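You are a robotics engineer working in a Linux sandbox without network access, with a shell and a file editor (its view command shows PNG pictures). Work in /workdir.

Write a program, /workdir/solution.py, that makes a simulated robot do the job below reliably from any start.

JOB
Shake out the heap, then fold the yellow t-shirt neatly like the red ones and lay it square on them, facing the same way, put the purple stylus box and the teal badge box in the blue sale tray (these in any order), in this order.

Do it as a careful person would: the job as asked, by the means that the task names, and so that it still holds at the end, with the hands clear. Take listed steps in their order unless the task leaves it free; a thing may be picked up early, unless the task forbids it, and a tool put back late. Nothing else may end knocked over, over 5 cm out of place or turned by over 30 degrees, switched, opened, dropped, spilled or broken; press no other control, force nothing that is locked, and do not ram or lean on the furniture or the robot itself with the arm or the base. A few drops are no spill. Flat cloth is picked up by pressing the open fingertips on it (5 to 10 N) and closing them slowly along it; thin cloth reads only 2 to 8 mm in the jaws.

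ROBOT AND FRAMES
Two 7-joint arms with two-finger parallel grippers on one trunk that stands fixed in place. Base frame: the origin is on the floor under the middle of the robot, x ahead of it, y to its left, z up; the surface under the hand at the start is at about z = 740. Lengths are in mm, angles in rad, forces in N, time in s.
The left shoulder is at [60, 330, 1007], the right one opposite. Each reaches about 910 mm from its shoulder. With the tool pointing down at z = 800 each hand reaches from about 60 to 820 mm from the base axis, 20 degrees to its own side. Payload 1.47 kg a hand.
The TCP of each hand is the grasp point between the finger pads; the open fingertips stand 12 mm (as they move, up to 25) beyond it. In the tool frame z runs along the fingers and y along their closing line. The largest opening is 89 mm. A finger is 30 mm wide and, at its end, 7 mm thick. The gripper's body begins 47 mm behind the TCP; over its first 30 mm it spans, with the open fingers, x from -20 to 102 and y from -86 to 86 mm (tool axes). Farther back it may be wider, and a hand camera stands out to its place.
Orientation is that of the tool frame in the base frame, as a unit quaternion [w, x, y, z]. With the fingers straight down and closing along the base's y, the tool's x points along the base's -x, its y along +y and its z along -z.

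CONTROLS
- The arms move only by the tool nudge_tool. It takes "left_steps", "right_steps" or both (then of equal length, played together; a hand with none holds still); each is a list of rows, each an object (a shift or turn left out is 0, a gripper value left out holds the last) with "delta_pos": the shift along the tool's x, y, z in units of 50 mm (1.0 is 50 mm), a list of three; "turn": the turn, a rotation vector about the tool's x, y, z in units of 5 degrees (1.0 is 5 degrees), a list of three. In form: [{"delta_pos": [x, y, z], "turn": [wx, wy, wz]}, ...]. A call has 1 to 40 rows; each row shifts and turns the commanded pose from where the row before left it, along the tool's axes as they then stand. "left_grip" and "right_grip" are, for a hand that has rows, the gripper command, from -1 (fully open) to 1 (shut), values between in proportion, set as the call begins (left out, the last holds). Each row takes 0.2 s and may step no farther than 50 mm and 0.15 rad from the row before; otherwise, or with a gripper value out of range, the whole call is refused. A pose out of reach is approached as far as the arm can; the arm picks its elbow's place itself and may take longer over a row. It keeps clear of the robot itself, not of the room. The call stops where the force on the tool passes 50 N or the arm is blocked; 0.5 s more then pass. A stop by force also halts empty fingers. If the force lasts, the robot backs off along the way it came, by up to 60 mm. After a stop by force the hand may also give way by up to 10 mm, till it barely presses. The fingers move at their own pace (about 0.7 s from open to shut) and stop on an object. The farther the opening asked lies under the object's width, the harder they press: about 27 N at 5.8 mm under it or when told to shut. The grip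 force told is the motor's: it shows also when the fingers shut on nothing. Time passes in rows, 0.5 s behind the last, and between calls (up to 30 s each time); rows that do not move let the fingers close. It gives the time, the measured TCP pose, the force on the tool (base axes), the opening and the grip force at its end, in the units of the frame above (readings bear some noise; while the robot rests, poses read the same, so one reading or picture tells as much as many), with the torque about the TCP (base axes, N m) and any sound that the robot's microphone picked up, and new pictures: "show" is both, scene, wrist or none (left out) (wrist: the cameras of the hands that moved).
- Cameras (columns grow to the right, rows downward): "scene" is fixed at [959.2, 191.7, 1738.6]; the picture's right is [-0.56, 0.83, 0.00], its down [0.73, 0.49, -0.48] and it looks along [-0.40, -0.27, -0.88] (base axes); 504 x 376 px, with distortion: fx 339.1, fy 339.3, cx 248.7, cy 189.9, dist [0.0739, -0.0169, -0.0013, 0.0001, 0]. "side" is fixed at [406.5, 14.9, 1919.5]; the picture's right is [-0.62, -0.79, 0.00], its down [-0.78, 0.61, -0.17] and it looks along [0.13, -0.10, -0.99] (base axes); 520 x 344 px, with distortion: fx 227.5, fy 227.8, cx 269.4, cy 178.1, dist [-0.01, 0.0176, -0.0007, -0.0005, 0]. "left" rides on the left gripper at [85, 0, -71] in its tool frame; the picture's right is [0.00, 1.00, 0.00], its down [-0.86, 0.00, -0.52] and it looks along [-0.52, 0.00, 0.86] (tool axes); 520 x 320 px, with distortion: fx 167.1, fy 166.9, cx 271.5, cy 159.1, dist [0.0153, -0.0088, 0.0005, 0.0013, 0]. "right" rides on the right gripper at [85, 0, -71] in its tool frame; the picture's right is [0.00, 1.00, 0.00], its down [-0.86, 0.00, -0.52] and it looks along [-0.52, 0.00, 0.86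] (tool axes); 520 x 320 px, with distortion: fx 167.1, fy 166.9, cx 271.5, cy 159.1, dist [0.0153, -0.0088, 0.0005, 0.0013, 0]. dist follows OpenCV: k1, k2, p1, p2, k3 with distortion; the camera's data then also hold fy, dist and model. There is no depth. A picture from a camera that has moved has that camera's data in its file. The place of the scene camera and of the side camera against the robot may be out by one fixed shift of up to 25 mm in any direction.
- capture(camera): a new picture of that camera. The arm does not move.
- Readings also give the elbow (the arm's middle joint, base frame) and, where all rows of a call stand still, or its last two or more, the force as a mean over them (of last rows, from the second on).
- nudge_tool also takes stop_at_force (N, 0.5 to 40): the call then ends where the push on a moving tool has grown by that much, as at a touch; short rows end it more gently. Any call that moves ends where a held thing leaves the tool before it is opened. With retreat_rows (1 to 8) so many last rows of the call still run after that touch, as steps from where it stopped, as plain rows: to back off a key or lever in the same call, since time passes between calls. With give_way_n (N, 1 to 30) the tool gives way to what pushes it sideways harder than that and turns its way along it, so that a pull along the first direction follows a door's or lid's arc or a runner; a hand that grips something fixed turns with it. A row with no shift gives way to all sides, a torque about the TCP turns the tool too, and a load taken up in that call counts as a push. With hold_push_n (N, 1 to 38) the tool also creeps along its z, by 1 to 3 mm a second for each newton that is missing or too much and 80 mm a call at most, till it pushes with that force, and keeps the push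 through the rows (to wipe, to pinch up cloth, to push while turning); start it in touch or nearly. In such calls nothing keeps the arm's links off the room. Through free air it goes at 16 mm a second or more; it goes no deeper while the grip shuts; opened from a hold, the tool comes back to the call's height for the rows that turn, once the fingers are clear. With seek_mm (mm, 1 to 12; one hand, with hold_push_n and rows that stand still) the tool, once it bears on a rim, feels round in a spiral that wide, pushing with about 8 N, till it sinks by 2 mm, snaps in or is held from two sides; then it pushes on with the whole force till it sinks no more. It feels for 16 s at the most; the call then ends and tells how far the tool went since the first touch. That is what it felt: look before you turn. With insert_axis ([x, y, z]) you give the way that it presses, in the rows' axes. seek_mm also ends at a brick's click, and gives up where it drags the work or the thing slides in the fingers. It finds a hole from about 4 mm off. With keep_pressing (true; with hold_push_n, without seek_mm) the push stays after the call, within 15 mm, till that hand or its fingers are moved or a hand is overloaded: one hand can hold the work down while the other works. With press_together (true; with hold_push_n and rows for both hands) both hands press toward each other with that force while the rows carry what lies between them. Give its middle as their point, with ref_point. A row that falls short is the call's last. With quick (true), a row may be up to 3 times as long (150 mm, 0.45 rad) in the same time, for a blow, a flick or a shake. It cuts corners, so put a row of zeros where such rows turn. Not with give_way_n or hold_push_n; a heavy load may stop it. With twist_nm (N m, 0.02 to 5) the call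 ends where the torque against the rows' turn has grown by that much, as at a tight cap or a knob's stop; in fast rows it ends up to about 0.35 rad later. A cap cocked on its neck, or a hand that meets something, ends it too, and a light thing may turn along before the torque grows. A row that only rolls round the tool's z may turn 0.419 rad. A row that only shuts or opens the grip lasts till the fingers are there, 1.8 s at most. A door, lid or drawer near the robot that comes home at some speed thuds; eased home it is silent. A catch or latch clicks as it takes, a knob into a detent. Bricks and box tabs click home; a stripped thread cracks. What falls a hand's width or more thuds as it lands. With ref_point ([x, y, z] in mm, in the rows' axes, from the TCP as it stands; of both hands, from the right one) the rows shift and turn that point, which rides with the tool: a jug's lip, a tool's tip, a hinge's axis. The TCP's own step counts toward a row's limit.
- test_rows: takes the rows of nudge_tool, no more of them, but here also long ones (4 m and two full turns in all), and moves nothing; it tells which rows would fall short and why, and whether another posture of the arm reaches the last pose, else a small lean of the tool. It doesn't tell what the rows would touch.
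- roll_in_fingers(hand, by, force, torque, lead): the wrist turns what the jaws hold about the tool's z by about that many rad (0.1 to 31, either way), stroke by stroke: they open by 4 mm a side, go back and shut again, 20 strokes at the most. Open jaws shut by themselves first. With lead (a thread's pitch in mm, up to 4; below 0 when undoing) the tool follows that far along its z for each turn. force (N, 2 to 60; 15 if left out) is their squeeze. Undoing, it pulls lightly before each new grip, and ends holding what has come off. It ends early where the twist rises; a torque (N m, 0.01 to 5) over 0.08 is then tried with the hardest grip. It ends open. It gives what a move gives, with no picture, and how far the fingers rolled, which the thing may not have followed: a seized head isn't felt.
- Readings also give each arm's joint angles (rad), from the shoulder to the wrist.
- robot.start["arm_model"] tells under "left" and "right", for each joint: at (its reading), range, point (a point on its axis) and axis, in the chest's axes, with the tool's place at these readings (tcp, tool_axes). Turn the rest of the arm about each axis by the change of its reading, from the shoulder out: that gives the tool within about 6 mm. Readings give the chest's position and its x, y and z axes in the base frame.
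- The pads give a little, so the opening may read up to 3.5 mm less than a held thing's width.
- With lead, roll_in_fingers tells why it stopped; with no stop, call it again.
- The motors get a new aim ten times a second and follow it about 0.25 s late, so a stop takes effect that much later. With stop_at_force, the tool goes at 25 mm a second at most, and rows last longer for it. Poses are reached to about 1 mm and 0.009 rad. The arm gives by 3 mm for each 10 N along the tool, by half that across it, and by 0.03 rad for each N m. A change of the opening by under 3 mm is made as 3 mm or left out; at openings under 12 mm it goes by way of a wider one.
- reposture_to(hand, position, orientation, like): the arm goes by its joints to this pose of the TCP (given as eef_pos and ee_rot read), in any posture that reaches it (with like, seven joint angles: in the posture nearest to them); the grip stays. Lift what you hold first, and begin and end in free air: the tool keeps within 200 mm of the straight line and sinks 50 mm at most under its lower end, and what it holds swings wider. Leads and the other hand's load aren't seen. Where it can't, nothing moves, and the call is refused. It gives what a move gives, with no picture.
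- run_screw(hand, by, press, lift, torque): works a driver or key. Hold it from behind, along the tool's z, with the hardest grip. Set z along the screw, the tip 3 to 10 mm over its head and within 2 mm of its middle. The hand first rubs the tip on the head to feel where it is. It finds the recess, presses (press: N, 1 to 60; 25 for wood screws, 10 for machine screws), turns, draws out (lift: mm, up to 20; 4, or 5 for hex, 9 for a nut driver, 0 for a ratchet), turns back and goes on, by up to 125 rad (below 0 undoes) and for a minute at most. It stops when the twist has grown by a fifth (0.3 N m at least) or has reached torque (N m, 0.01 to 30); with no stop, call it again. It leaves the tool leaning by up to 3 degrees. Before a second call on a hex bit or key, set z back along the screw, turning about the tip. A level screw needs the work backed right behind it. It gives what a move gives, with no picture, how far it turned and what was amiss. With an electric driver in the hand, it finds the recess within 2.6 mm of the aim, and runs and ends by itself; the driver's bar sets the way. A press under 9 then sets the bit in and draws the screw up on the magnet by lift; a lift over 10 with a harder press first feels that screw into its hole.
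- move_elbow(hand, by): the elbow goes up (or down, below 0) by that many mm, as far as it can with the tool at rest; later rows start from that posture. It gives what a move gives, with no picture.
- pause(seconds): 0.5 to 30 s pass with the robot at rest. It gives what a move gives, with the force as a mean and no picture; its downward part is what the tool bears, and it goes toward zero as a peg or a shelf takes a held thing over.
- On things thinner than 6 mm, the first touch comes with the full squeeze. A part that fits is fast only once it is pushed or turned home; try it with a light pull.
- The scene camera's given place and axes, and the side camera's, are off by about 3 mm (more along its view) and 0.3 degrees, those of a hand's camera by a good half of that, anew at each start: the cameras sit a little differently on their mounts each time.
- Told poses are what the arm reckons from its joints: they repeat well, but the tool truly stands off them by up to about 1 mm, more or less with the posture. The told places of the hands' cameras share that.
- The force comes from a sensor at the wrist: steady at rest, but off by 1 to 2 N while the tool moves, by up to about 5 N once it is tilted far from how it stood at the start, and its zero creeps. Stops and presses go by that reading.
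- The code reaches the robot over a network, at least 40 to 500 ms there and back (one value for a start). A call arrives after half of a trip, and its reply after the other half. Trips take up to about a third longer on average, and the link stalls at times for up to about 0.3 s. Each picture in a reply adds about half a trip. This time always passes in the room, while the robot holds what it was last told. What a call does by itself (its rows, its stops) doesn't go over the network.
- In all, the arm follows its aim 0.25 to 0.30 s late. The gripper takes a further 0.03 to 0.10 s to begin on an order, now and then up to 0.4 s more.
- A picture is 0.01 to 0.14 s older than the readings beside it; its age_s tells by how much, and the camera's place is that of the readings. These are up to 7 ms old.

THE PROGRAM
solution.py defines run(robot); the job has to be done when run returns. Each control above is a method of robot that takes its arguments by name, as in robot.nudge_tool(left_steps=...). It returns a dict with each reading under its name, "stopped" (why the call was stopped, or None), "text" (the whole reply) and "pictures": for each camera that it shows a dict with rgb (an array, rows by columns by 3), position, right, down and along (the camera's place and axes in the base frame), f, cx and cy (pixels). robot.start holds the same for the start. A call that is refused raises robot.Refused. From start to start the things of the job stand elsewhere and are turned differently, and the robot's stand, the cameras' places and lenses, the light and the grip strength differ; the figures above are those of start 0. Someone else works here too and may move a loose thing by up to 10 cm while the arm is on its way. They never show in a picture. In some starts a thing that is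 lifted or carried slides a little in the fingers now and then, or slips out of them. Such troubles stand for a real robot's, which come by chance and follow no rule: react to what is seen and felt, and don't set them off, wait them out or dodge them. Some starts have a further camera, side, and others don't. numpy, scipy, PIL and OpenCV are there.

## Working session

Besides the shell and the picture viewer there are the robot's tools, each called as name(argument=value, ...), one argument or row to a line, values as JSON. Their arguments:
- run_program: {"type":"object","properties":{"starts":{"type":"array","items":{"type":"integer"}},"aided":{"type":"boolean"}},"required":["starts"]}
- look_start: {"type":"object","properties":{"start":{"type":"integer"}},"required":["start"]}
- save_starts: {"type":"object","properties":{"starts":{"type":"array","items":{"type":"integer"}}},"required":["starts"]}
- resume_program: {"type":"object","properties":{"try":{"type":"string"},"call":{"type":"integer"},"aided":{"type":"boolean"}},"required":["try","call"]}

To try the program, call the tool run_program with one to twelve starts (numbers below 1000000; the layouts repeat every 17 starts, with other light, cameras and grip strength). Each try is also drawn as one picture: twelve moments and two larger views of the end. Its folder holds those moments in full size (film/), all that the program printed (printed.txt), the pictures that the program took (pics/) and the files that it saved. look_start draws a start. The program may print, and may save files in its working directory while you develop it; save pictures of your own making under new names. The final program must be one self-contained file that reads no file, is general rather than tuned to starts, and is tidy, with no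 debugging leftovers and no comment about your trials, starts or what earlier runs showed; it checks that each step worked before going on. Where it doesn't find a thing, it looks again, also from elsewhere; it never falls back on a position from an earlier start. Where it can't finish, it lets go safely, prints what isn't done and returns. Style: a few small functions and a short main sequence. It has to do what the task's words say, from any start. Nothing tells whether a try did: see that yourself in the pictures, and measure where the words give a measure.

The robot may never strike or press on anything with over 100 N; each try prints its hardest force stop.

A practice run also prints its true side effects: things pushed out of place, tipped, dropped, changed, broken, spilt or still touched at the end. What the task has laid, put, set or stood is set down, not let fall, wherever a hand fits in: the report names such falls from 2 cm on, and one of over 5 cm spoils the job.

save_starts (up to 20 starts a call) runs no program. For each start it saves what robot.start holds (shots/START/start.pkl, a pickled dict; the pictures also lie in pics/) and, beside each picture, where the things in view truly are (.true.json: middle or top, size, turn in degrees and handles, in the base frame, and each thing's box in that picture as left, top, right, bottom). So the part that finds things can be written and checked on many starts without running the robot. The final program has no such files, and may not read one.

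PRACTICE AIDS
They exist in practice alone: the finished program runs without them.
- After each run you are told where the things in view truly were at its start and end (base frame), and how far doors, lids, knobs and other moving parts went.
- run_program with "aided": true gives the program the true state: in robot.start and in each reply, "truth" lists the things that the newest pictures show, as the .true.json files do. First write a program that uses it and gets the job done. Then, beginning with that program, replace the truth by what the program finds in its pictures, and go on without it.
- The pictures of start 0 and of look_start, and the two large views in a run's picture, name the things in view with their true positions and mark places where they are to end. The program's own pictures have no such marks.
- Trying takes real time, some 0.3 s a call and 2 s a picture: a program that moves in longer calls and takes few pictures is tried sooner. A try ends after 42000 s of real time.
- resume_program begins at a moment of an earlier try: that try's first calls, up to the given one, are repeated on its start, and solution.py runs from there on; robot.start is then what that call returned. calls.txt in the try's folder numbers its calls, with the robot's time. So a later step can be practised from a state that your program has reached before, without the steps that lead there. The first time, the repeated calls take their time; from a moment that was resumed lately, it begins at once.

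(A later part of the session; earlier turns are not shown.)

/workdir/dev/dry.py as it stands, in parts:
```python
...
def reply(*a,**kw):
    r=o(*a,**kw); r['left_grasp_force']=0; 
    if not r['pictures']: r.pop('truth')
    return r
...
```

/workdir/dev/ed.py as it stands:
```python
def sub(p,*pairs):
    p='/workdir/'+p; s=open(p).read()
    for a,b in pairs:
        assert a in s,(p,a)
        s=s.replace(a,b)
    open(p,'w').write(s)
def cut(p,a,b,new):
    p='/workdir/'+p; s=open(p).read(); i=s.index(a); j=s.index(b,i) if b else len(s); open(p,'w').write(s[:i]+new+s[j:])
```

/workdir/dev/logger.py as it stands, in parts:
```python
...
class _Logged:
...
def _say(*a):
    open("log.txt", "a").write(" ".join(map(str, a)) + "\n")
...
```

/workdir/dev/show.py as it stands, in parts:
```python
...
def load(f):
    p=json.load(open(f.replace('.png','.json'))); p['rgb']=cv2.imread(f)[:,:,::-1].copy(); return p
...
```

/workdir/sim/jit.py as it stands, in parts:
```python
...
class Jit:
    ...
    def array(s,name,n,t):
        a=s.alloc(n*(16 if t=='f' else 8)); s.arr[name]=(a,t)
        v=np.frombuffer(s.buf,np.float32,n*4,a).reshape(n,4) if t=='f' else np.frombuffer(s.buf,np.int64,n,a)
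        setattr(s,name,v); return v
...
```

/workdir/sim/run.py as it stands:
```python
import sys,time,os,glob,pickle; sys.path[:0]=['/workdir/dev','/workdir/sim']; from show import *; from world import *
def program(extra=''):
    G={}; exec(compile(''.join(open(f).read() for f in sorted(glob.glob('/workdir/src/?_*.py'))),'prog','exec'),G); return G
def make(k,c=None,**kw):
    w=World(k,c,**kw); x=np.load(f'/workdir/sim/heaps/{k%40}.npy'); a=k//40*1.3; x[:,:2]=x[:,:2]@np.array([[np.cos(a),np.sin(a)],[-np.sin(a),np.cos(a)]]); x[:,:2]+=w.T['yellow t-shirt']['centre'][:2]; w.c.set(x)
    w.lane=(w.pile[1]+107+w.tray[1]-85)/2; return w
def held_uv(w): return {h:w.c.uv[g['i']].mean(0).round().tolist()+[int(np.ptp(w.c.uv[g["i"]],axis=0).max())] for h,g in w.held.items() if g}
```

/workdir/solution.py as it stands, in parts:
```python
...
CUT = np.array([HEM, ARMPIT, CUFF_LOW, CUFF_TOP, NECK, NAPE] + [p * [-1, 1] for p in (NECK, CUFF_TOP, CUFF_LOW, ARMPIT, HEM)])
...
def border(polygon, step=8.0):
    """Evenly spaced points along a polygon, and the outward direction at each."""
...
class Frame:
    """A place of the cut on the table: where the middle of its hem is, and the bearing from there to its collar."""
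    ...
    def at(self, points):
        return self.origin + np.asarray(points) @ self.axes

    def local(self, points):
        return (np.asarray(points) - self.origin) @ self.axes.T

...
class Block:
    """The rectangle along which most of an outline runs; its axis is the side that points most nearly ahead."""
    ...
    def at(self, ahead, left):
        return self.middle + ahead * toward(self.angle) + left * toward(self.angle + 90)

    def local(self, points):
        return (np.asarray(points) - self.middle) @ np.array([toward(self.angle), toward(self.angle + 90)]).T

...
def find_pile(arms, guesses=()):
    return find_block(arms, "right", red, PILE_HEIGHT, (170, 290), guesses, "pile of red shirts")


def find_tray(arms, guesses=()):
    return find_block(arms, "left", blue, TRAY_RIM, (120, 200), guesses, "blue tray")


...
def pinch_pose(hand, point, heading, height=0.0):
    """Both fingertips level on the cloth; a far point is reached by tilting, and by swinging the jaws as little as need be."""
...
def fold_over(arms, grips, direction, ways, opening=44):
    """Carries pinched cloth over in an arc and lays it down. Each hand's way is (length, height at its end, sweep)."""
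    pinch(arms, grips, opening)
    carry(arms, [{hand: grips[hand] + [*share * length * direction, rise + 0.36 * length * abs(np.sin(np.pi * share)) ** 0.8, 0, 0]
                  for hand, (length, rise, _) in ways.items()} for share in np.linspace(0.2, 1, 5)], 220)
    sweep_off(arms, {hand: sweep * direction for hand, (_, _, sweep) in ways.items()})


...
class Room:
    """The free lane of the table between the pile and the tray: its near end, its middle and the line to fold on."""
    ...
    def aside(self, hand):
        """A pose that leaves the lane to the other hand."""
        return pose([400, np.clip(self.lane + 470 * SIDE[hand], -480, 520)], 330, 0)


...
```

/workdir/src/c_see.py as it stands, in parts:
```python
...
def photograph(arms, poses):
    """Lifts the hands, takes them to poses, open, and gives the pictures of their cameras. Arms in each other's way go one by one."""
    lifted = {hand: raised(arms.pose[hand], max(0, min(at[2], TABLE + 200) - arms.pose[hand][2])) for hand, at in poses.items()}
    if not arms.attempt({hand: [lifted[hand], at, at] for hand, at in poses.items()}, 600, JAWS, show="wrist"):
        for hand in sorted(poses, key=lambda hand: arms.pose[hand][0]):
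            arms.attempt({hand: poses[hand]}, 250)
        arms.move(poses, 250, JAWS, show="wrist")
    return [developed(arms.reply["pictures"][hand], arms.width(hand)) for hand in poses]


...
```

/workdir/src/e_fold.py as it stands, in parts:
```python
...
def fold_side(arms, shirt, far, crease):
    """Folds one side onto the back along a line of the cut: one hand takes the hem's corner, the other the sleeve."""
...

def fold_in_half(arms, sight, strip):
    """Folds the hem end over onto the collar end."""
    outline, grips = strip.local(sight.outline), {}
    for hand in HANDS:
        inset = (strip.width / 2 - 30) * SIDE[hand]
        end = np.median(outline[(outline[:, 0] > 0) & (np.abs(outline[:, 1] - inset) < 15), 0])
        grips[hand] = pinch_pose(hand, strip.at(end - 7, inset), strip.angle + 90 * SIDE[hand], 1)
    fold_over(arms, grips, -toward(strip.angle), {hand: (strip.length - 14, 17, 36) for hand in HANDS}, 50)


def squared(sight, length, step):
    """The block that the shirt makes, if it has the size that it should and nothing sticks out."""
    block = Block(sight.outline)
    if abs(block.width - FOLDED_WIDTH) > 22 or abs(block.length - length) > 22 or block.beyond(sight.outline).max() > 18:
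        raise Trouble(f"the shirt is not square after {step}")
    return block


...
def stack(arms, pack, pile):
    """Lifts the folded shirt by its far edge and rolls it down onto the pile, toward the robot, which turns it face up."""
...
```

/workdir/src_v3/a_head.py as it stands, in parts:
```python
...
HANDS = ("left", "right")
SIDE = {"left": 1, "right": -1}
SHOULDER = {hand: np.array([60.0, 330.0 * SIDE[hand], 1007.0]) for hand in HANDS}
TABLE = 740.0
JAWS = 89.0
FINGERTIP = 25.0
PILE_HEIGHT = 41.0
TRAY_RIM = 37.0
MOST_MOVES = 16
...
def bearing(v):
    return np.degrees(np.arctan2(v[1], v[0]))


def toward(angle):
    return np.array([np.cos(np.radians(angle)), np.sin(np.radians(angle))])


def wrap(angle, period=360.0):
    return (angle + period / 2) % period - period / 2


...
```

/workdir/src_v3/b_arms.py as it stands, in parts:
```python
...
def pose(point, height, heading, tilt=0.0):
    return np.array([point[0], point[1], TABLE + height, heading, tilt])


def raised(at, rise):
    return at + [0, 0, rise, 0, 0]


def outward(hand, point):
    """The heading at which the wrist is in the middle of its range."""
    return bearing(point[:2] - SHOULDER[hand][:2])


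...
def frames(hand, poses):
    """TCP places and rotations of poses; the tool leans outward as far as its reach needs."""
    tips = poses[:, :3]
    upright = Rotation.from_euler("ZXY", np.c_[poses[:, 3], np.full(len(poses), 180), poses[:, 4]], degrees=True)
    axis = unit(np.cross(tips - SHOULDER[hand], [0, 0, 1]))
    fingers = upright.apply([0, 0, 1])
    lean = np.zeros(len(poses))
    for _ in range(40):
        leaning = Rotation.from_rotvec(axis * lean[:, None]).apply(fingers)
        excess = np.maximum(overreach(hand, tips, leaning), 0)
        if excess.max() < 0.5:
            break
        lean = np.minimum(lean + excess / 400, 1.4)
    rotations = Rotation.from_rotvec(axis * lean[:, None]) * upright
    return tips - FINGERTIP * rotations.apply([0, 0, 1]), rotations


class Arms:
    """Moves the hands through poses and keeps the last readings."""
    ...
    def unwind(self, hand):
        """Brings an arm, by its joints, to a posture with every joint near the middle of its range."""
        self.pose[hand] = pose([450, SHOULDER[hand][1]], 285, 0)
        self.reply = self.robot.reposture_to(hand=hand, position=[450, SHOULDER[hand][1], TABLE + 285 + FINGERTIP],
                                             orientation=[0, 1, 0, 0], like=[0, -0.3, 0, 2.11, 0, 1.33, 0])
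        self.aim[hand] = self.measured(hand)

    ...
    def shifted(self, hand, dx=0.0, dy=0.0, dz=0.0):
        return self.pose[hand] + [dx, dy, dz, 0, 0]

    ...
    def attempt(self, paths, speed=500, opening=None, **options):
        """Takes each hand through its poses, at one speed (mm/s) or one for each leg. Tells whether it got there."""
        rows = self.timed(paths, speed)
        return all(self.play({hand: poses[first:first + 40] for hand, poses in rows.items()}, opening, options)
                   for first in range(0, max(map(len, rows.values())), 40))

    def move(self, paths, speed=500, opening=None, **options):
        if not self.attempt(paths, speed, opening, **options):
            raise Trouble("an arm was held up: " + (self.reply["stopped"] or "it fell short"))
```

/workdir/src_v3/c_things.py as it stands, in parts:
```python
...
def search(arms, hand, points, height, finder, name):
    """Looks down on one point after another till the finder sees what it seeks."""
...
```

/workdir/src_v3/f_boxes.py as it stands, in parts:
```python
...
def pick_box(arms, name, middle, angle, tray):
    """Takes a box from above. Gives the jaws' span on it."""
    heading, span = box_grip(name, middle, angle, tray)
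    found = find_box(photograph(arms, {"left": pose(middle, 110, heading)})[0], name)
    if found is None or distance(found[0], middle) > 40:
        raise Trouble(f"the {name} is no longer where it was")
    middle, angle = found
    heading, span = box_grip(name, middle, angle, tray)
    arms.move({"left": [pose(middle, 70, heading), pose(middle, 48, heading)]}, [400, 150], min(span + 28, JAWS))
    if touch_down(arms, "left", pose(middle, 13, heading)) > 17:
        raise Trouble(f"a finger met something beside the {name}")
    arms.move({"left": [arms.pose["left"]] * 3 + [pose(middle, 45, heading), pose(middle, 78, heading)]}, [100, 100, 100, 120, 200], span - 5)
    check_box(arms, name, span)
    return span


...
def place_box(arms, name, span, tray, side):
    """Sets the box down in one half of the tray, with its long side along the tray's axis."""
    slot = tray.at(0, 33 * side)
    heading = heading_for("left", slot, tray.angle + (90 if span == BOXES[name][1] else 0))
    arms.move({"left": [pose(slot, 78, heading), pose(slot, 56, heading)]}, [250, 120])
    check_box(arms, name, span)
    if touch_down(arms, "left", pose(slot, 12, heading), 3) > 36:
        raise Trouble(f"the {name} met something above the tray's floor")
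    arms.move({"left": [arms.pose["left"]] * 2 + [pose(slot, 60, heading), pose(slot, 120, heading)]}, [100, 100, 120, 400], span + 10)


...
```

```bash
cd /workdir && cat dev/kin.py dev/dry.py; cat sim/world.py | head -150
```

```text
import numpy as np, pickle
from scipy.spatial.transform import Rotation as Rot
M=pickle.load(open('/workdir/shots/0/start.pkl','rb'))['arm_model']
def rotm(a,t):
    K=np.array([[0,-a[2],a[1]],[a[2],0,-a[0]],[-a[1],a[0],0]]); return np.eye(3)+np.sin(t)*K+(1-np.cos(t))*K@K
def fk(h,q):
    m=M[h]; R=np.eye(3); t=np.array([0,0,1007.]); P=[];A=[]
    for i in range(7):
        a=np.array(m['axis'][i]); p=np.array(m['point'][i]); P.append(R@p+t); A.append(R@a)
        r=rotm(a/np.linalg.norm(a),q[i]-m['at'][i]); t=t+R@(p-r@p); R=R@r
    return R@m['tcp']+t, R@np.array(m['tool_axes']).T, np.array(P), np.array(A)
def ik(h,p,R,q,it=60):
    lo,hi=np.array(M[h]['range']).T; q=np.array(q,float)
    for _ in range(it):
        x,Q,P,A=fk(h,q); e=np.r_[p-x,200*Rot.from_matrix(R@Q.T).as_rotvec()]
        if np.linalg.norm(e)<0.5: break
        J=np.vstack([np.cross(A,x-P).T,200*A.T])
        for _ in range(2):
            dq=J.T@np.linalg.solve(J@J.T+100*np.eye(6),e)
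            stuck=((q<=lo)&(dq<0))|((q>=hi)&(dq>0)); J[:,stuck]=0
        q=np.clip(q+dq*min(1,0.3/np.abs(dq).max()),lo,hi)
    return q,np.linalg.norm(e)
if __name__=='__main__':
    import sys; sys.path.insert(0,'dev'); from base0 import down
    print(fk('right',[2.429, -0.906, -2.349, 1.531, -0.871, 0.684, -2.759])[:2])
    for z in (745,1000,1200,1400,1500):
      for lean in (0,20,45,90):
        out=[]
        for y in (500,330,150,0,-150):
            best=0; q=M['left']['at']
            for x in range(400,1100,20):
                d=np.degrees(np.arctan2(y-330,x-60))
                q,e=ik('left',np.array([x,y,z]),down(d+90,lean,d).as_matrix(),q)
                if e<1: best=x
            out.append(best)
        print(z,lean,out)
import sys; sys.path[:0]=['/workdir/sim']
from run import *
os.makedirs('/tmp/dry',exist_ok=True); src=open('/workdir/solution.py').read(); os.chdir('/tmp/dry'); open('log.txt','w')
G={}; exec(compile(src,'solution','exec'),G); k=int(sys.argv[1])
c=Cloth(kb=0.004,drag=0.003,damp=1.0,ndamp=0.8,seam=0.0,mu=0.4,muc=0.3); w=make(k,c)
if len(sys.argv)>2: r=w.T['folded red t-shirt']['centre']; w.c.flat([r[0]+120,0],float(sys.argv[2]),int(sys.argv[3]))
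o=w.reply
def reply(*a,**kw):
    r=o(*a,**kw); r['left_grasp_force']=0; 
    if not r['pictures']: r.pop('truth')
    return r
fr=[]
def ons(w):
    if int(round(w.t*50))%25==0 and os.environ.get("T0") and float(os.environ["T0"])<w.t<float(os.environ["T1"]): fr.append(lab(c.view(c=(400,-280),res=2.4,half=420),f"{w.t:.1f} zmin {c.x[:,2].min()-740:.0f} zmax {c.x[:,2].max()-740:.0f}"))
w.onstep=ons
w.reply=reply; G['run'](w); print(w.t,w.awake)
if fr: sheet(fr,6,"/workdir/view/a.png")
"""The robot's API on my own cloth model (idealised pinch, no rigid things but pile, board and tray as obstacles)."""
import sys, json, pickle, numpy as np, cv2
sys.path[:0]=['/workdir/dev','/workdir/sim']; import kin, geo
from cloth import Cloth
from scipy.spatial.transform import Rotation as Rot
H=('left','right')
def truth(start):
    d=pickle.load(open(f'/workdir/shots/{start%17}/start.pkl','rb')); T={}
    for c in d['pictures']:
        for t in json.load(open(f'/workdir/shots/{start%17}/pics/000_{c}.true.json'))['things']:
            if 'red' in t['name'] and t['centre'][2]<760 and t['name'] in T: continue
            T[t['name']]=t
    return d,T
def tip(w): return 25-13*(w/89)**2.6
def seg(a,b,c,d):
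    t=np.linspace(0,1,9)[:,None]; return np.linalg.norm((a+t*(b-a))[:,None]-(c+t*(d-c)),axis=2).min()
class World:
    class Refused(Exception): pass
    def __init__(s,start,cloth=None,verbose=True):
        d,s.T=truth(start); s.rng=np.random.RandomState(start); s.c=cloth or Cloth(); s.verbose=verbose; s.warn=[]; s.film=[]
        s.p={h:np.array(d[h+'_eef_pos']) for h in H}; s.R={h:Rot.from_quat(np.roll(d[h+'_ee_rot'],-1)) for h in H}; s.q={h:np.array(d[h+'_joint angles']) for h in H}
        s.w={h:89. for h in H}; s.wt=dict(s.w); s.held={h:None for h in H}; s.t=0; s.n=0; s.awake=0; s.calm=99; s.F={h:np.zeros(3) for h in H}; s.lat=s.rng.uniform(0.1,0.6)
        r=s.T['folded red t-shirt']['centre']; y=s.T['sale tray']['top']; s.pile=np.array(r[:2]); s.xe=y[0]-440; s.tray=y
        s.c.boxes([((r[0]-116,r[1]-102,700),(r[0]+116,r[1]+102,781),14,0.6),((y[0]-240,y[1]-85,700),(y[0]+80,y[1]+85,749),12,0.6),((y[0]-75,y[1]-80,700),(y[0]+75,y[1]+80,777),10,0.5)],s.xe)
        s.cam=d['pictures']['left']; s.start=dict(d); s.start['truth']=list(s.T.values()); s.onstep=None; s.rays=None
    def say(s,*a):
        s.warn.append(' '.join(map(str,a)))
        if s.verbose: print('!! call',s.n,*a)
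    def heap(s,seed):
        c=s.c; g=np.random.RandomState(seed); at=np.array(s.T['yellow t-shirt']['centre'][:2]); c.boxes_keep=c.j.nbox[0]; c.j.nbox[0]=1
        c.flat(at,g.uniform(0,360),g.choice([-1,1])); i=np.where(np.linalg.norm(c.uv-[g.uniform(-120,120),g.uniform(60,380)],axis=1)<20)[0]
        for to,T in(((0,0,520),1.6),((0,0,0),0.8),((0,0,-400),1.6)):
            x0=c.x[i]; n=int(T/c.DT)
            for k in range(1,n+1): c.step(i,x0+np.array(to)*(1-np.cos(np.pi*k/n))/2)
        for k in range(60): c.step()
        x=c.x; x[:,:2]+=at-x[:,:2].mean(0); c.set(x); c.j.nbox[0]=c.boxes_keep
    def grab(s,h):
        x=s.c.x; l=s.R[h].inv().apply(x-s.p[h]); w=s.w[h]; t=tip(w)
        d=np.hypot(np.maximum(abs(l[:,0])-15,0),np.maximum(abs(l[:,1])-w/2,0)); ok=(l[:,2]<t+14)&(l[:,2]>-35)
        o=s.held[H[1-H.index(h)]]
        if o is not None: ok[o['i']]=False
        i=np.where(ok&(d<5))[0]
        if len(i)<4: i=np.where(ok&(d<10))[0]
        if not len(i): s.w[h]=0.; return
        to=l[i].copy(); mid=np.clip(l[i,1].mean(),-w/2,w/2); half=np.abs(l[i,1]-mid).max()
        to[:,1]=(l[i,1]-mid)*0.45; to[:,2]-=0.85*(half-abs(l[i,1]-mid))+2
        from scipy.sparse.csgraph import connected_components
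        k=connected_components(np.linalg.norm(s.c.uv[i][:,None]-s.c.uv[i],axis=2)<30)[0]
        s.held[h]=dict(i=i,a=l[i],b=to,t=s.t); s.w[h]=min(3.3+0.35*max(len(i)-6,0)+1.5*(k-1),14)
    def tick(s):
        s.t+=0.02; I=[];X=[]
        for h in H:
            if s.wt[h]<1 and s.w[h]>14.5: s.grab(h)
            elif s.wt[h]>s.w[h]+3: s.held[h]=None; s.w[h]=s.wt[h]
            elif s.wt[h]>=1: s.w[h]=s.wt[h]
            g=s.held[h]
            if g:
                k=min((s.t-g['t'])/0.6,1); x=s.p[h]+s.R[h].apply(g['a']+(g['b']-g['a'])*k); x[:,2]=np.maximum(x[:,2],741.3); I.append(g['i']); X.append(x)
        if I: s.calm=0
        if s.calm<25:
            s.c.step(*((np.concatenate(I),np.vstack(X)) if I else ())); s.awake+=0.02
            s.calm=s.calm+1 if np.percentile(s.c.speed(),97)<12 else 0
            if s.onstep: s.onstep(s)
        for h in H: s.F[h]=0.7*s.F[h]+0.3*(s.c.j.F[s.held[h]['i'],:3].sum(0)/20*1.25 if s.held[h] else 0)
    def check(s,h,p,R):
        s.q[h],e=kin.ik(h,p,R.as_matrix(),s.q[h]*[1,1,.8,1,.9,1,1],25)
        if e>2:
            q=s.q[h]*[1,1,.3,1,.3,1,1]; q[3]=max(q[3],1.2); q,e2=kin.ik(h,p,R.as_matrix(),q,80)
            if e2<e: s.q[h],e=q,e2
        return e
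    def clearance(s):
        C={}
        for h in H:
            x,R,P,A=kin.fk(h,s.q[h]); C[h]=[(P[0]-[0,0,267],P[0],65),(P[0],P[3],60),(P[3],P[4],55),(P[4],P[6],50),(P[6],x-70*R[:,2],42),(x-62*R[:,2]-65*R[:,1],x-62*R[:,2]+65*R[:,1],22),(x-62*R[:,2],x-62*R[:,2]+80*R[:,0],22)]
        own=min(seg(*C[h][0][:2],*b[:2])-65-b[2] for h in H for b in C[h][3:])
        return min(own,min(seg(*a[:2],*b[:2])-a[2]-b[2] for a in C['left'] for b in C['right']))
    def nudge_tool(s,**k):
        s.n+=1; path={}; N=0; stopped=None
        for _ in range(int(s.lat/2/0.02)): s.tick()
        for h in H:
            rows=k.get(h+'_steps')
            if not rows: continue
            if len(rows)>40 or N not in(0,len(rows)): raise s.Refused('rows')
            N=len(rows); p,R=s.p[h],s.R[h]; P=[p]; Q=[R]
            for row in rows:
                d=50*np.array(row.get('delta_pos',[0,0,0.])); t=np.radians(5*np.array(row.get('turn',[0,0,0.]))); m=3 if k.get('quick') else 1
                if np.linalg.norm(d)>50*m+1e-6 or np.linalg.norm(t)>0.15*m+1e-6: raise s.Refused(f'row too long {d} {t}')
                p=p+R.apply(d); R=R*Rot.from_rotvec(t); P.append(p); Q.append(R)
            path[h]=(np.array(P),Rot.concatenate(Q))
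        dur=np.full(N,0.2); step=np.max([np.linalg.norm(np.diff(P,axis=0),axis=1) for P,_ in path.values()],0)
        if k.get('stop_at_force'): dur=np.maximum(dur,step/25)
        if any(h+'_grip' in k for h in path) and step[0]<0.05 and any(abs(44.5*(1-k[h+'_grip'])-s.w[h])>8 for h in path if h+'_grip' in k): dur[0]=1.0
        T=np.r_[0,np.cumsum(dur)]; a=b=0.; t=0; end=T[-1]; F0={h:s.F[h].copy() for h in H}; row=-1; worst={}; near=1e9; gripped=False
        from scipy.spatial.transform import Slerp
        sl={h:Slerp(T,Q) for h,(P,Q) in path.items()}; f={h:[P[0].copy(),P[0].copy()] for h,(P,Q) in path.items()}
        while t<end+0.5:
            t+=0.02; u=float(np.clip(t-0.11,0,end)); a+=(u-a)*0.22; b+=(a-b)*0.22
            if t>0.12 and not gripped:
                gripped=True
                for h in path:
                    if h+'_grip' in k: s.wt[h]=44.5*(1-k[h+'_grip'])
            for h,(P,Q) in path.items():
                aim=np.array([np.interp(u,T,P[:,i]) for i in range(3)]); f[h][0]+=(aim-f[h][0])*0.22; f[h][1]+=(f[h][0]-f[h][1])*0.22
                s.p[h]=f[h][1].copy(); s.R[h]=sl[h](min(b,T[-1]))
                if k.get('stop_at_force') and not stopped and np.linalg.norm(s.F[h]-F0[h])>k['stop_at_force']: stopped='the force on the tool changed by as much as was asked'; end=min(u,end)
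            r=np.searchsorted(T,b)
            if r!=row or t>=end+0.5:
                row=r
                for h in path:
                    e=s.check(h,s.p[h],s.R[h])
                    if e>max(worst.get(h,(0,))[0],3): worst[h]=(round(e),s.p[h].round(),s.q[h].round(1))
                near=min(near,s.clearance())
            s.tick()
        for h,(P,Q) in path.items(): s.p[h]=np.array([np.interp(end,T,P[:,i]) for i in range(3)]); s.R[h]=sl[h](end)
        for h,v in worst.items(): s.say(h,'short',*v)
        if near<5: s.say('arms close',round(near))
        for h in H:
            if np.linalg.norm(s.F[h])>12: s.say(h,'pulls',s.F[h].round())
        for _ in range(int(s.lat/2/0.02)): s.tick()
        return s.reply(stopped,list(path) if k.get('show') in('wrist','both') else [])
    def reposture_to(s,hand,position,orientation,like):
        s.n+=1; s.p[hand]=np.array(position,float); s.R[hand]=Rot.from_quat(np.roll(orientation,-1)); s.q[hand],e=kin.ik(hand,s.p[hand],s.R[hand].as_matrix(),like); s.t+=4; return s.reply()
    def pause(s,seconds):
        s.n+=1
        for _ in range(int(seconds/0.02)): s.tick()
        return s.reply()
    def capture(s,camera): s.n+=1; return s.reply(None,[camera])
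    def reply(s,stopped=None,cams=()):
        r=dict(stopped=stopped,text='',time_s=round(s.t,1),pictures={c:s.picture(c) for c in cams if c in H}); x=s.c.x; K=s.c.key
        for h in H: r.update({h+'_eef_pos':s.p[h].round(1).tolist(),h+'_ee_rot':np.roll(s.R[h].as_quat(),1).tolist(),h+'_wrist_force':s.F[h].round(1).tolist(),h+'_width':round(s.w[h],1),h+'_joint angles':s.q[h].tolist()})
        r['truth']=[dict(name='yellow t-shirt',own_corners=x[[K[k] for k in('H0','H1','S0','S1')]].round().tolist(),neck=x[K['N']].round().tolist(),lies_open=s.lies_open())]
        return r
    def lies_open(s):
        c=s.c; P=np.c_[(c.x[:,:2]-c.x[:,:2].min(0))/3,c.x[:,2]]; a=(c.raster(P[c.tri],300,300)[...,3]>=0).sum()*9
        e=c.uv[c.tri[c.face<0]]; p,q=e[:,1]-e[:,0],e[:,2]-e[:,0]; return round(a/np.abs(p[:,0]*q[:,1]-p[:,1]*q[:,0]).sum()*2,2)
    def picture(s,h):
        R=s.R[h]; p={k:s.cam[k] for k in('f','fy','cx','cy','dist')}
        p.update(position=s.p[h]+R.apply([85,0,-71]),right=R.apply([0,1,0]),down=R.apply([-0.856,0,-0.517]),along=R.apply([-0.517,0,0.856]))
        if s.rays is None:
            u,v=np.meshgrid(np.arange(520.),np.arange(320.)); s.rays=cv2.undistortPoints(np.stack([u,v],-1).reshape(-1,1,2),np.array([[p['f'],0,p['cx']],[0,p['fy'],p['cy']],[0,0,1]]),np.array(p['dist'])).reshape(320,520,2)
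        D=p['along']+s.rays[...,:1]*p['right']+s.rays[...,1:]*p['down']; o=p['position']; hit=lambda z:(o+D*((z-o[2])/np.minimum(D[...,2:],-1e-3)))
        P=hit(740); depth=(740-o[2])/np.minimum(D[...,2],-1e-3); im=np.empty((320,520,3)); im[:]=(165,152,142); im*=(1+0.08*np.sin(P[...,:1]/90+P[...,1:2]/140)); im[P[...,0]<s.xe]=(45,42,40)
        im[(abs(P[...,0]-s.tray[0]+80)<160)&(abs(P[...,1]-s.tray[1])<85)]=(205,155,95); Q=hit(770); im[(abs(Q[...,0]-s.tray[0])<75)&(abs(Q[...,1]-s.tray[1])<80)]=(55,78,135)
        for z in(745,760,781): Q=hit(z); m=(abs(Q[...,0]-s.pile[0])<116)&(abs(Q[...,1]-s.pile[1])<102); im[m]=(190,72,55); depth[m]=((z-o[2])/np.minimum(D[...,2],-1e-3))[m]
        x=s.c.x; uv=geo.proj(p,x); z=(x-o)@p['along']; bad=(uv[:,0]==-99)[s.c.tri].any(1); tri=np.c_[uv,z][s.c.tri]; tri[bad]=0
        buf=s.c.raster(tri,520,320); buf[buf[...,2]>depth+3]=(0,0,1e9,-1); m,col=s.c.colour(buf); im[m]=col
        zz=np.where(m,o[2]+D[...,2]*buf[...,2],740).astype(np.float32); im*=(1-np.clip((cv2.GaussianBlur(zz,(0,0),2)-zz)*0.1,0,0.45))[...,None]
        for g in(-1,1):
            w=s.w[h]/2; t=tip(s.w[h]); F=np.array([[a,g*b,c] for a in(-15,15) for b,c in((w,t),(w+7,t),(w,-20),(w+22,-20),(w+25,-45),(30,-47))])
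            cv2.fillConvexPoly(im,cv2.convexHull(geo.proj(p,s.p[h]+R.apply(F)).astype(np.int32)),(35,32,30))
```

```bash
cd /workdir && for d in runs/008* runs/010* runs/012* runs/013*; do python3 - $d <<'P'
import sys,re
L=[l for l in open(sys.argv[1]+'/log.txt') if re.match(r'\d+ \d\d:\d\d',l)]
t=[float(re.search(r' t=([\d.]+)',l)[1]) for l in L]; r=[float(re.search(r'real=(\d+)',l)[1]) for l in L]
print(sys.argv[1],L[0].split()[1],L[-1].split()[1],len(L),'sim',t[-1]-t[0],'real',sum(r),'ratio',round(sum(r[1:])/(t[-1]-t[0]),1))
P
done; grep -E "^[0-9]+ " runs/012*/log.txt | sed -E 's/ [LR]\[.*//' | awk '{print $1,$3,$4,$5,$6}' | column -c 200; python3 - <<'P'
import json
for k in range(17):
    T={}
    import glob
    for f in glob.glob(f'/workdir/shots/{k}/pics/*.true.json'):
        for t in json.load(open(f))['things']:
            if 'red' in t['name'] and t['centre'][2]<760 and t['name'] in T: continue
            T[t['name']]=t
    print(k,[ (n[:6],[round(x) for x in (t.get('centre') or t.get('top'))[:2]]) for n,t in sorted(T.items())])
P
```

```text
runs/008_start0 13:51 14:00 33 sim 85.1 real 432.0 ratio 5.0
runs/008_start11 13:51 13:55 25 sim 45.3 real 256.0 ratio 5.5
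runs/008_start16 13:51 13:56 30 sim 54.3 real 322.0 ratio 5.8
runs/008_start5 13:51 13:54 20 sim 35.7 real 199.0 ratio 5.3
runs/010_start10 16:05 17:18 93 sim 252.4 real 4419.0 ratio 17.5
runs/010_start4 16:05 17:41 101 sim 267.7 real 5781.0 ratio 21.5
runs/012_start19 19:01 19:37 77 sim 188.8 real 2180.0 ratio 11.5
runs/013_start19 20:08 20:23 26 sim 61.0 real 945.0 ratio 15.4
0 [('folded', [406, -524]), ('purple', [556, 262]), ('sale b', [596, 259]), ('sale t', [676, 254]), ('teal b', [413, 279]), ('yellow', [711, -528])]
1 [('folded', [395, -360]), ('purple', [565, 405]), ('sale t', [685, 405]), ('teal b', [307, 415]), ('yellow', [751, -399])]
2 [('folded', [462, -362]), ('purple', [603, 420]), ('sale b', [643, 420]), ('sale t', [723, 420]), ('teal b', [523, 474]), ('yellow', [781, -376])]
3 [('blue s', [629, 272]), ('folded', [357, -535]), ('purple', [510, 259]), ('sale b', [550, 264]), ('sale t', [629, 272]), ('teal b', [394, 303]), ('yellow', [673, -539])]
4 [('blue s', [638, 277]), ('folded', [341, -504]), ('purple', [518, 279]), ('sale b', [558, 278]), ('sale t', [638, 277]), ('teal b', [379, 303]), ('yellow', [675, -559])]
5 [('folded', [393, -370]), ('purple', [551, 422]), ('sale b', [591, 426]), ('sale t', [670, 434]), ('teal b', [410, 482]), ('yellow', [710, -351])]
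6 [('folded', [442, -417]), ('green ', [714, 614]), ('purple', [615, 355]), ('sale t', [735, 355]), ('teal b', [459, 395]), ('yellow', [790, -454])]
7 [('folded', [461, -392]), ('purple', [601, 428]), ('sale t', [720, 419]), ('teal b', [513, 463]), ('yellow', [777, -361])]
8 [('folded', [449, -447]), ('purple', [600, 398]), ('sale b', [640, 393]), ('sale t', [719, 384]), ('teal b', [460, 459]), ('yellow', [753, -395])]
9 [('blue s', [685, 405]), ('folded', [406, -388]), ('purple', [565, 405]), ('sale b', [605, 405]), ('sale t', [685, 405]), ('teal b', [304, 332]), ('yellow', [721, -350])]
10 [('blue s', [685, 405]), ('folded', [402, -364]), ('purple', [565, 405]), ('sale b', [605, 405]), ('sale t', [685, 405]), ('teal b', [307, 344]), ('yellow', [725, -372])]
11 [('folded', [344, -543]), ('purple', [513, 270]), ('sale b', [553, 268]), ('sale t', [633, 264]), ('teal b', [443, 274]), ('yellow', [695, -541])]
12 [('folded', [407, -409]), ('purple', [568, 374]), ('sale b', [607, 371]), ('sale t', [687, 364]), ('teal b', [451, 381]), ('yellow', [729, -388])]
13 [('folded', [455, -318]), ('purple', [614, 472]), ('sale t', [734, 469]), ('teal b', [492, 491]), ('yellow', [783, -328])]
14 [('folded', [452, -320]), ('purple', [611, 453]), ('sale t', [730, 466]), ('teal b', [525, 542]), ('yellow', [775, -324])]
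15 [('blue s', [675, 480]), ('folded', [412, -330]), ('purple', [555, 480]), ('sale b', [595, 480]), ('sale t', [675, 480]), ('teal b', [484, 519]), ('yellow', [751, -345])]
16 [('folded', [402, -331]), ('purple', [552, 472]), ('sale t', [669, 448]), ('teal b', [475, 581]), ('yellow', [750, -332])]bash: column: command not found
```

```bash
cd /workdir && for d in runs/012* runs/010_start10; do grep -E "^[0-9]+ " $d/log.txt | sed -E 's/ [LR]\[.*//; s/<[a-z_]+//' | awk '{split($5,a,"="); split($6,b,"="); printf "%s %s %.1f/%s; ", $1,substr($3,1,6),a[2]-p,b[2]; p=a[2]}'; echo; echo; done; for d in runs/003*; do ls -la --time-style=full-iso $d | head -8; done
```

```text
1 unwind 3.6/9; 2 unwind 3.7/8; 3 photog 1.5/4; 4 photog 1.6/4; 5 photog 1.8/5; 6 photog 1.9/6; 7 find_s 2.4/5; 8 photog 1.6/4; 9 trail 1.8/4; 10 pinch 2.1/15; 11 pinch 2.2/51; 12 carry 7.7/179; 13 releas 1.8/32; 14 photog 2.7/7; 15 pinch 2.2/13; 16 pinch 2.4/54; 17 carry 3.1/95; 18 spread 2.2/92; 19 carry 5.6/138; 20 releas 1.9/32; 21 photog 2.6/11; 22 pinch 2.4/16; 23 pinch 6.0/119; 24 carry 8.3/141; 25 releas 2.1/31; 26 photog 2.9/6; 27 pinch 2.2/11; 28 pinch 2.8/59; 29 carry 2.4/64; 30 sweep_ 2.4/47; 31 photog 1.9/6; 32 pinch 2.5/17; 33 pinch 2.2/55; 34 carry 1.8/43; 35 sweep_ 1.9/37; 36 photog 1.8/17; 37 pinch 3.4/15; 38 pinch 2.0/42; 39 carry 4.0/89; 40 sweep_ 1.8/40; 41 photog 2.9/16; 42 photog 2.7/7; 43 pinch 2.3/20; 44 pinch 1.9/61; 45 carry 4.5/113; 46 carry 3.2/90; 47 sweep_ 2.3/60; 48 check_ 2.6/9; 49 photog 2.1/8; 50 photog 3.2/8; 51 photog 1.6/4; 52 photog 2.9/7; 53 check_ 1.1/3; 54 photog 1.8/5; 55 photog 1.7/5; 56 photog 1.7/5; 57 photog 2.2/7; 58 pick_b 1.3/4; 59 touch_ 2.1/6; 60 pick_b 2.2/8; 61 place_ 2.0/7; 62 touch_ 2.6/9; 63 place_ 1.8/6; 64 photog 2.9/7; 65 photog 1.3/4; 66 photog 2.0/5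; 67 photog 1.6/4; 68 photog 1.6/5; 69 photog 3.0/9; 70 pick_b 1.3/3; 71 touch_ 2.0/5; 72 pick_b 2.2/8; 73 place_ 2.0/9; 74 touch_ 2.6/11; 75 place_ 2.4/7; 76 photog 2.4/7; 77 photog 1.2/5; 

1 unwind 3.9/11; 2 unwind 3.7/12; 3 photog 1.7/7; 4 photog 1.6/6; 5 photog 1.8/6; 6 photog 2.9/11; 7 find_s 2.6/6; 8 photog 2.5/11; 9 trail 1.9/7; 10 pinch 2.0/24; 11 pinch 1.9/78; 12 carry 6.9/237; 13 releas 2.0/45; 14 photog 2.0/9; 15 pinch 2.9/23; 16 pinch 6.7/225; 17 carry 2.5/82; 18 spread 2.3/74; 19 carry 5.9/282; 20 releas 2.0/55; 21 photog 3.0/17; 22 pinch 2.6/20; 23 pinch 6.7/198; 24 carry 5.2/269; 25 releas 2.8/101; 26 photog 2.6/15; 27 pinch 2.4/21; 28 pinch 3.0/85; 29 carry 8.2/222; 30 releas 2.7/44; 31 photog 2.4/8; 32 pinch 2.7/17; 33 pinch 2.3/57; 34 carry 5.0/142; 35 releas 3.2/70; 36 photog 2.6/11; 37 pinch 2.4/20; 38 pinch 1.7/47; 39 carry 8.3/190; 40 releas 2.7/47; 41 photog 2.2/8; 42 pinch 2.6/18; 43 pinch 3.1/84; 44 carry 1.5/39; 45 releas 2.1/42; 46 photog 2.1/7; 47 pinch 2.6/17; 48 pinch 2.3/62; 49 carry 2.3/61; 50 fold_o 2.0/40; 51 photog 2.2/10; 52 pinch 2.4/16; 53 pinch 2.6/68; 54 carry 2.2/61; 55 fold_o 1.8/56; 56 photog 2.0/9; 57 pinch 2.9/24; 58 pinch 2.5/67; 59 carry 3.5/101; 60 fold_o 1.9/51; 61 photog 2.4/13; 62 photog 2.1/8; 63 pinch 2.9/22; 64 pinch 2.4/84; 65 carry 4.1/128; 66 carry 3.5/142; 67 releas 2.5/82; 68 check_ 2.9/15; 69 photog 2.2/8; 70 photog 2.0/7; 71 photog 2.5/10; 72 photog 1.6/8; 73 photog 2.3/9; 74 pick_b 1.6/6; 75 touch_ 2.1/9; 76 pick_b 3.1/20; 77 place_ 2.0/12; 78 touch_ 2.6/17; 79 place_ 2.5/13; 80 photog 2.4/13; 81 photog 2.3/10; 82 photog 2.1/10; 83 photog 1.8/9; 84 photog 1.7/8; 85 photog 2.3/11; 86 pick_b 1.5/6; 87 touch_ 2.1/9; 88 pick_b 2.4/12; 89 place_ 2.6/20; 90 touch_ 2.3/16; 91 place_ 2.6/11; 92 photog 2.5/11; 93 photog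 1.4/7; 

total 1248
drwxr-xr-x  4 agent agent    4096 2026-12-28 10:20:14.887428144 +0000 .
drwxr-xr-x 21 agent agent    4096 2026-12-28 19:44:56.832857228 +0000 ..
-rw-r--r--  1 agent agent     294 1970-01-01 00:00:00.000000000 +0000 calls.txt
drwxr-xr-x  2 agent agent    4096 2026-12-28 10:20:14.879428144 +0000 film
-rw-r--r--  1 agent agent 1242329 1970-01-01 00:00:00.000000000 +0000 film.png
-rw-r--r--  1 agent agent    3537 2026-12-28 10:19:57.543687780 +0000 log.txt
drwxr-xr-x  2 agent agent    4096 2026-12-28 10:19:57.535124654 +0000 pics
total 1236
drwxr-xr-x  4 agent agent    4096 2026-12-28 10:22:44.723434464 +0000 .
drwxr-xr-x 21 agent agent    4096 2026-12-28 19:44:56.832857228 +0000 ..
-rw-r--r--  1 agent agent     294 1970-01-01 00:00:00.000000000 +0000 calls.txt
drwxr-xr-x  2 agent agent    4096 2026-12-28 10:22:44.711434463 +0000 film
-rw-r--r--  1 agent agent 1232257 1970-01-01 00:00:00.000000000 +0000 film.png
-rw-r--r--  1 agent agent    3362 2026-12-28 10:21:27.043128155 +0000 log.txt
drwxr-xr-x  2 agent agent    4096 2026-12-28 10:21:27.034103618 +0000 pics
total 1260
drwxr-xr-x  4 agent agent    4096 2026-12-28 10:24:45.319439550 +0000 .
drwxr-xr-x 21 agent agent    4096 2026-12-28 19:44:56.832857228 +0000 ..
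-rw-r--r--  1 agent agent     294 1970-01-01 00:00:00.000000000 +0000 calls.txt
drwxr-xr-x  2 agent agent    4096 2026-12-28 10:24:45.311439550 +0000 film
-rw-r--r--  1 agent agent 1255039 1970-01-01 00:00:00.000000000 +0000 film.png
-rw-r--r--  1 agent agent    3376 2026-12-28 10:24:28.167178845 +0000 log.txt
drwxr-xr-x  2 agent agent    4096 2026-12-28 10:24:28.157068648 +0000 pics
```

```bash
cd /workdir && cp -r src src_v4 && PYTHONPATH=dev python3 - <<'P'
from ed import *
sub('src/b_arms.py',
('''    return bearing(point[:2] - SHOULDER[hand][:2])
''','''    return bearing((point[..., :2] - SHOULDER[hand][:2]).T)
'''),
('''    """TCP places and rotations of poses; the tool leans outward as far as its reach needs."""
    tips = poses[:, :3]
    upright = Rotation.from_euler("ZXY", np.c_[poses[:, 3], np.full(len(poses), 180), poses[:, 4]], degrees=True)
''','''    """TCP places and rotations of poses; the tool turns no farther than the wrist can, and leans outward as far as its reach needs."""
    tips, out = poses[:, :3], outward(hand, poses)
    headings = np.clip(poses[:, 3], out - WRIST_RANGE, out + WRIST_RANGE)
    upright = Rotation.from_euler("ZXY", np.c_[headings, np.full(len(poses), 180), poses[:, 4]], degrees=True)
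'''))
sub('src/a_head.py',('FINGERTIP = 25.0\n','FINGERTIP = 25.0\nWRIST_RANGE = 158.0\n'))
sub('src/c_see.py',
('''Arms in each other's way go one by one."""''','''If held up, they go one by one."""'''),
('''            arms.attempt({hand: poses[hand]}, 250)
''','''            if not arms.attempt({hand: poses[hand]}, 250):
                arms.unwind(hand)
'''))
cut('src/e_fold.py','def fold_in_half','def squared','''def fold_in_half(arms, sight, strip):
    """Folds the hem end over onto the collar end. The cameras point away from each other unless that strains a wrist."""
    outline, grips, ways = strip.local(sight.outline), {}, {}
    for hand in HANDS:
        inset = (strip.width / 2 - 30) * SIDE[hand]
        point = strip.at(np.median(outline[(outline[:, 0] > 0) & (np.abs(outline[:, 1] - inset) < 15), 0]) - 7, inset)
        away, facing = (pinch_pose(hand, point, strip.angle + turn * SIDE[hand], 1) for turn in (90, -90))
        grips[hand] = away if abs(away[3] - outward(hand, point)) < 142 else facing
        swing = abs(wrap(away[3] - strip.angle - 90, 180))
        ways[hand] = strip.length - 12 - swing / 4, 17, 36
    fold_over(arms, grips, -toward(strip.angle), ways, 50)


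''')
sub('src/f_boxes.py',('pose(middle, 45, heading), pose(middle, 78, heading)]','pose(middle, 40, heading), pose(middle, 63, heading)]'),
('''    arms.move({"left": [pose(slot, 78, heading), pose(slot, 56, heading)]}, [250, 120])''','''    arms.move({"left": [pose(slot, 63, heading), pose(slot, 56, heading)]}, [200, 60])'''))
P
cat > dev/x6.py <<'P'

def check_cloth(arms, hands): pass
_play = Arms.play
def play(self, rows, opening, options):
    options = {k: v for k, v in options.items() if k != "show" or not DRY}
    ok = _play(self, rows, opening, options)
    _say("      q", ok, *[f"{h[0]} {np.round(self.pose[h][3:]).astype(int).tolist()} {np.round(self.reply[h + '_joint angles'], 1).tolist()}".replace(", ", ",") for h in rows])
    return ok
Arms.play = play
DRY = False
class FakeSight:
    def __init__(s, outline): s.outline = outline
def look(arms, room):
    poses = {hand: pose([room.near + 210, room.line + 130 * SIDE[hand]], 385, 0, 18) for hand in HANDS}
    arms.attempt({hand: [raised(arms.pose[hand], max(0, TABLE + 200 - arms.pose[hand][2])), at, at] for hand, at in poses.items()}, 600, JAWS)
def run(robot):
    global TABLE, DRY
    robot = _Logged(robot)
    try:
        arms = Arms(robot)
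        room = Room(find_pile(arms), find_tray(arms)); _say("room", room.near, room.line, room.lane)
        DRY = True; TABLE = 752.0
        for dx, dy in ((0, 0), (-30, 25)):
            look(arms, room)
            f = Frame(None, np.array([room.near + 487 + dx, room.line + dy]), 180.0); f.sight = FakeSight(f.at(border(CUT, 2)[0]))
            if not dx:
                fold_side(arms, f, "right", 104); look(arms, room)
                fold_side(arms, f, "left", 104); look(arms, room)
            s = FakeSight(f.at(border(np.array([[104., 0], [104, 462], [-104, 462], [-104, 0]]), 2)[0]))
            fold_in_half(arms, s, Block(s.outline)); look(arms, room)
        s = FakeSight(f.at(border(np.array([[104., 255], [104, 490], [-104, 490], [-104, 255]]), 2)[0]))
        arms.move({"right": pose([280, room.pile.middle[1]], 314, 0, 31)})
        stack(arms, Block(s.outline), room.pile)
        arms.move({"left": [arms.shifted("left", dz=60), room.aside("left")]})
    except Exception: _say(_tb.format_exc())
P
cat src/?_*.py dev/logger.py dev/x6.py > solution.py; export OMP_NUM_THREADS=1 OPENBLAS_NUM_THREADS=1; timeout 500 python3 dev/dry.py 2 2>&1 | tail; tail -30 /tmp/dry/log.txt | cut -c1-200
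```

```text
81.580000000001 0
20 20:36 sweep_off<fold_over r5 t=46.4 real=0 L[313,110,888] F[0,0,0] w36.0 R[316,-43,888] F[0,0,0] w36.0
      q True l [123,-26] [0.5,-0.6,0.2,3.0,0.7,0.4,2.2] r [36,26] [1.0,-0.4,-0.1,2.8,-0.5,0.3,0.6]
21 20:36 look r9 t=49.0 real=0 L[519,163,1161] F[0,0,0] w89.0 R[519,-97,1161] F[0,0,0] w89.0
      q True l [0,18] [0.6,-0.2,-0.1,1.8,-0.2,1.3,0.4] r [0,18] [0.7,-0.1,-0.1,1.7,-0.2,1.3,0.6]
22 20:36 look r3 t=50.4 real=0 L[519,163,1161] F[0,0,0] w89.0 R[519,-97,1161] F[0,0,0] w89.0
      q True l [0,18] [0.5,-0.2,-0.1,1.8,-0.1,1.3,0.4] r [0,18] [0.6,-0.1,-0.1,1.7,-0.2,1.3,0.6]
23 20:36 pinch<fold_over r9 t=53.0 real=0 L[766,133,781] F[0,0,0] w50.0 R[765,-19,781] F[0,0,0] w50.0
      q True l [104,-22] [0.2,1.1,0.0,1.0,0.4,0.9,1.8] r [59,26] [0.3,1.1,0.1,1.1,0.3,0.7,-0.9]
24 20:36 pinch<fold_over r2 t=55.0 real=0 L[766,133,793] F[0,0,0] w0.0 R[765,-19,793] F[0,0,0] w0.0
      q True l [104,-22] [0.1,1.0,0.1,1.0,0.4,0.9,1.8] r [59,26] [0.3,1.1,0.1,1.1,0.3,0.7,-0.9]
25 20:36 carry<fold_over r16 t=58.9 real=0 L[320,133,798] F[0,0,0] w0.0 R[323,-19,798] F[0,0,0] w0.0
      q True l [104,-22] [0.6,-0.2,0.0,2.9,1.0,0.3,1.5] r [59,26] [0.9,0.1,0.2,2.6,1.6,-0.0,-1.6]
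26 20:36 sweep_off<fold_over r5 t=60.7 real=0 L[278,133,888] F[0,0,0] w36.0 R[281,-19,888] F[0,0,0] w36.0
      q True l [104,-22] [0.5,-0.8,0.1,3.0,0.5,0.7,2.0] r [59,26] [0.7,-0.4,0.4,2.9,0.6,0.3,-0.5]
27 20:36 look r8 t=63.1 real=0 L[519,163,1161] F[0,0,0] w89.0 R[519,-97,1161] F[0,0,0] w89.0
      q True l [0,18] [0.6,-0.2,-0.2,1.8,-0.2,1.3,0.5] r [0,18] [0.3,-0.1,0.3,1.7,-0.1,1.3,0.5]
28 20:36  r4 t=64.7 real=0 R[267,-362,1087] F[0,0,0] w89.0
      q True r [0,31] [0.2,-1.5,-0.2,2.7,-0.3,1.4,0.1]
29 20:36 pinch<stack r8 t=67.1 real=0 L[511,134,781] F[0,0,0] w50.0 R[511,-18,778] F[0,0,0] w50.0
      q True l [-90,20] [0.5,0.3,-0.2,2.2,0.7,0.6,-1.9] r [-90,0] [0.2,0.6,0.4,1.9,-0.3,0.7,2.4]
30 20:36 pinch<stack r2 t=69.0 real=0 L[511,134,793] F[0,0,0] w0.0 R[511,-18,790] F[0,0,0] w0.0
      q True l [-90,20] [0.4,0.3,-0.1,2.2,0.7,0.6,-1.8] r [-90,0] [0.3,0.5,0.3,1.9,-0.2,0.7,2.3]
31 20:36 carry<stack r19 t=73.6 real=0 L[578,-280,1085] F[0,0,0] w0.0 R[582,-440,1088] F[0,0,0] w0.0
      q True l [-91,20] [0.7,0.7,0.2,1.0,0.2,0.7,-1.0] r [-91,0] [0.0,0.2,-0.3,1.4,0.1,1.5,1.3]
32 20:36 carry<stack r13 t=77.0 real=0 L[386,-285,837] F[0,0,0] w0.0 R[384,-438,834] F[0,0,0] w0.0
      q True l [-91,20] [1.0,0.7,0.1,1.5,0.2,0.6,-0.7] r [-91,0] [-0.2,-0.2,-0.1,2.7,-0.0,0.7,1.3]
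33 20:36 sweep_off<stack r5 t=78.8 real=0 L[347,-284,927] F[0,0,0] w36.0 R[345,-437,924] F[0,0,0] w36.0
      q True l [-91,20] [1.0,0.5,0.1,1.5,0.2,0.8,-0.6] r [-91,0] [-0.3,-0.5,-0.1,2.7,-0.0,1.0,1.3]
34 20:36  r10 t=81.6 real=0 L[400,509,1107] F[0,0,0] w36.0
      q True l [0,0] [0.3,-0.4,-0.6,2.0,-0.2,1.5,-0.3]
```

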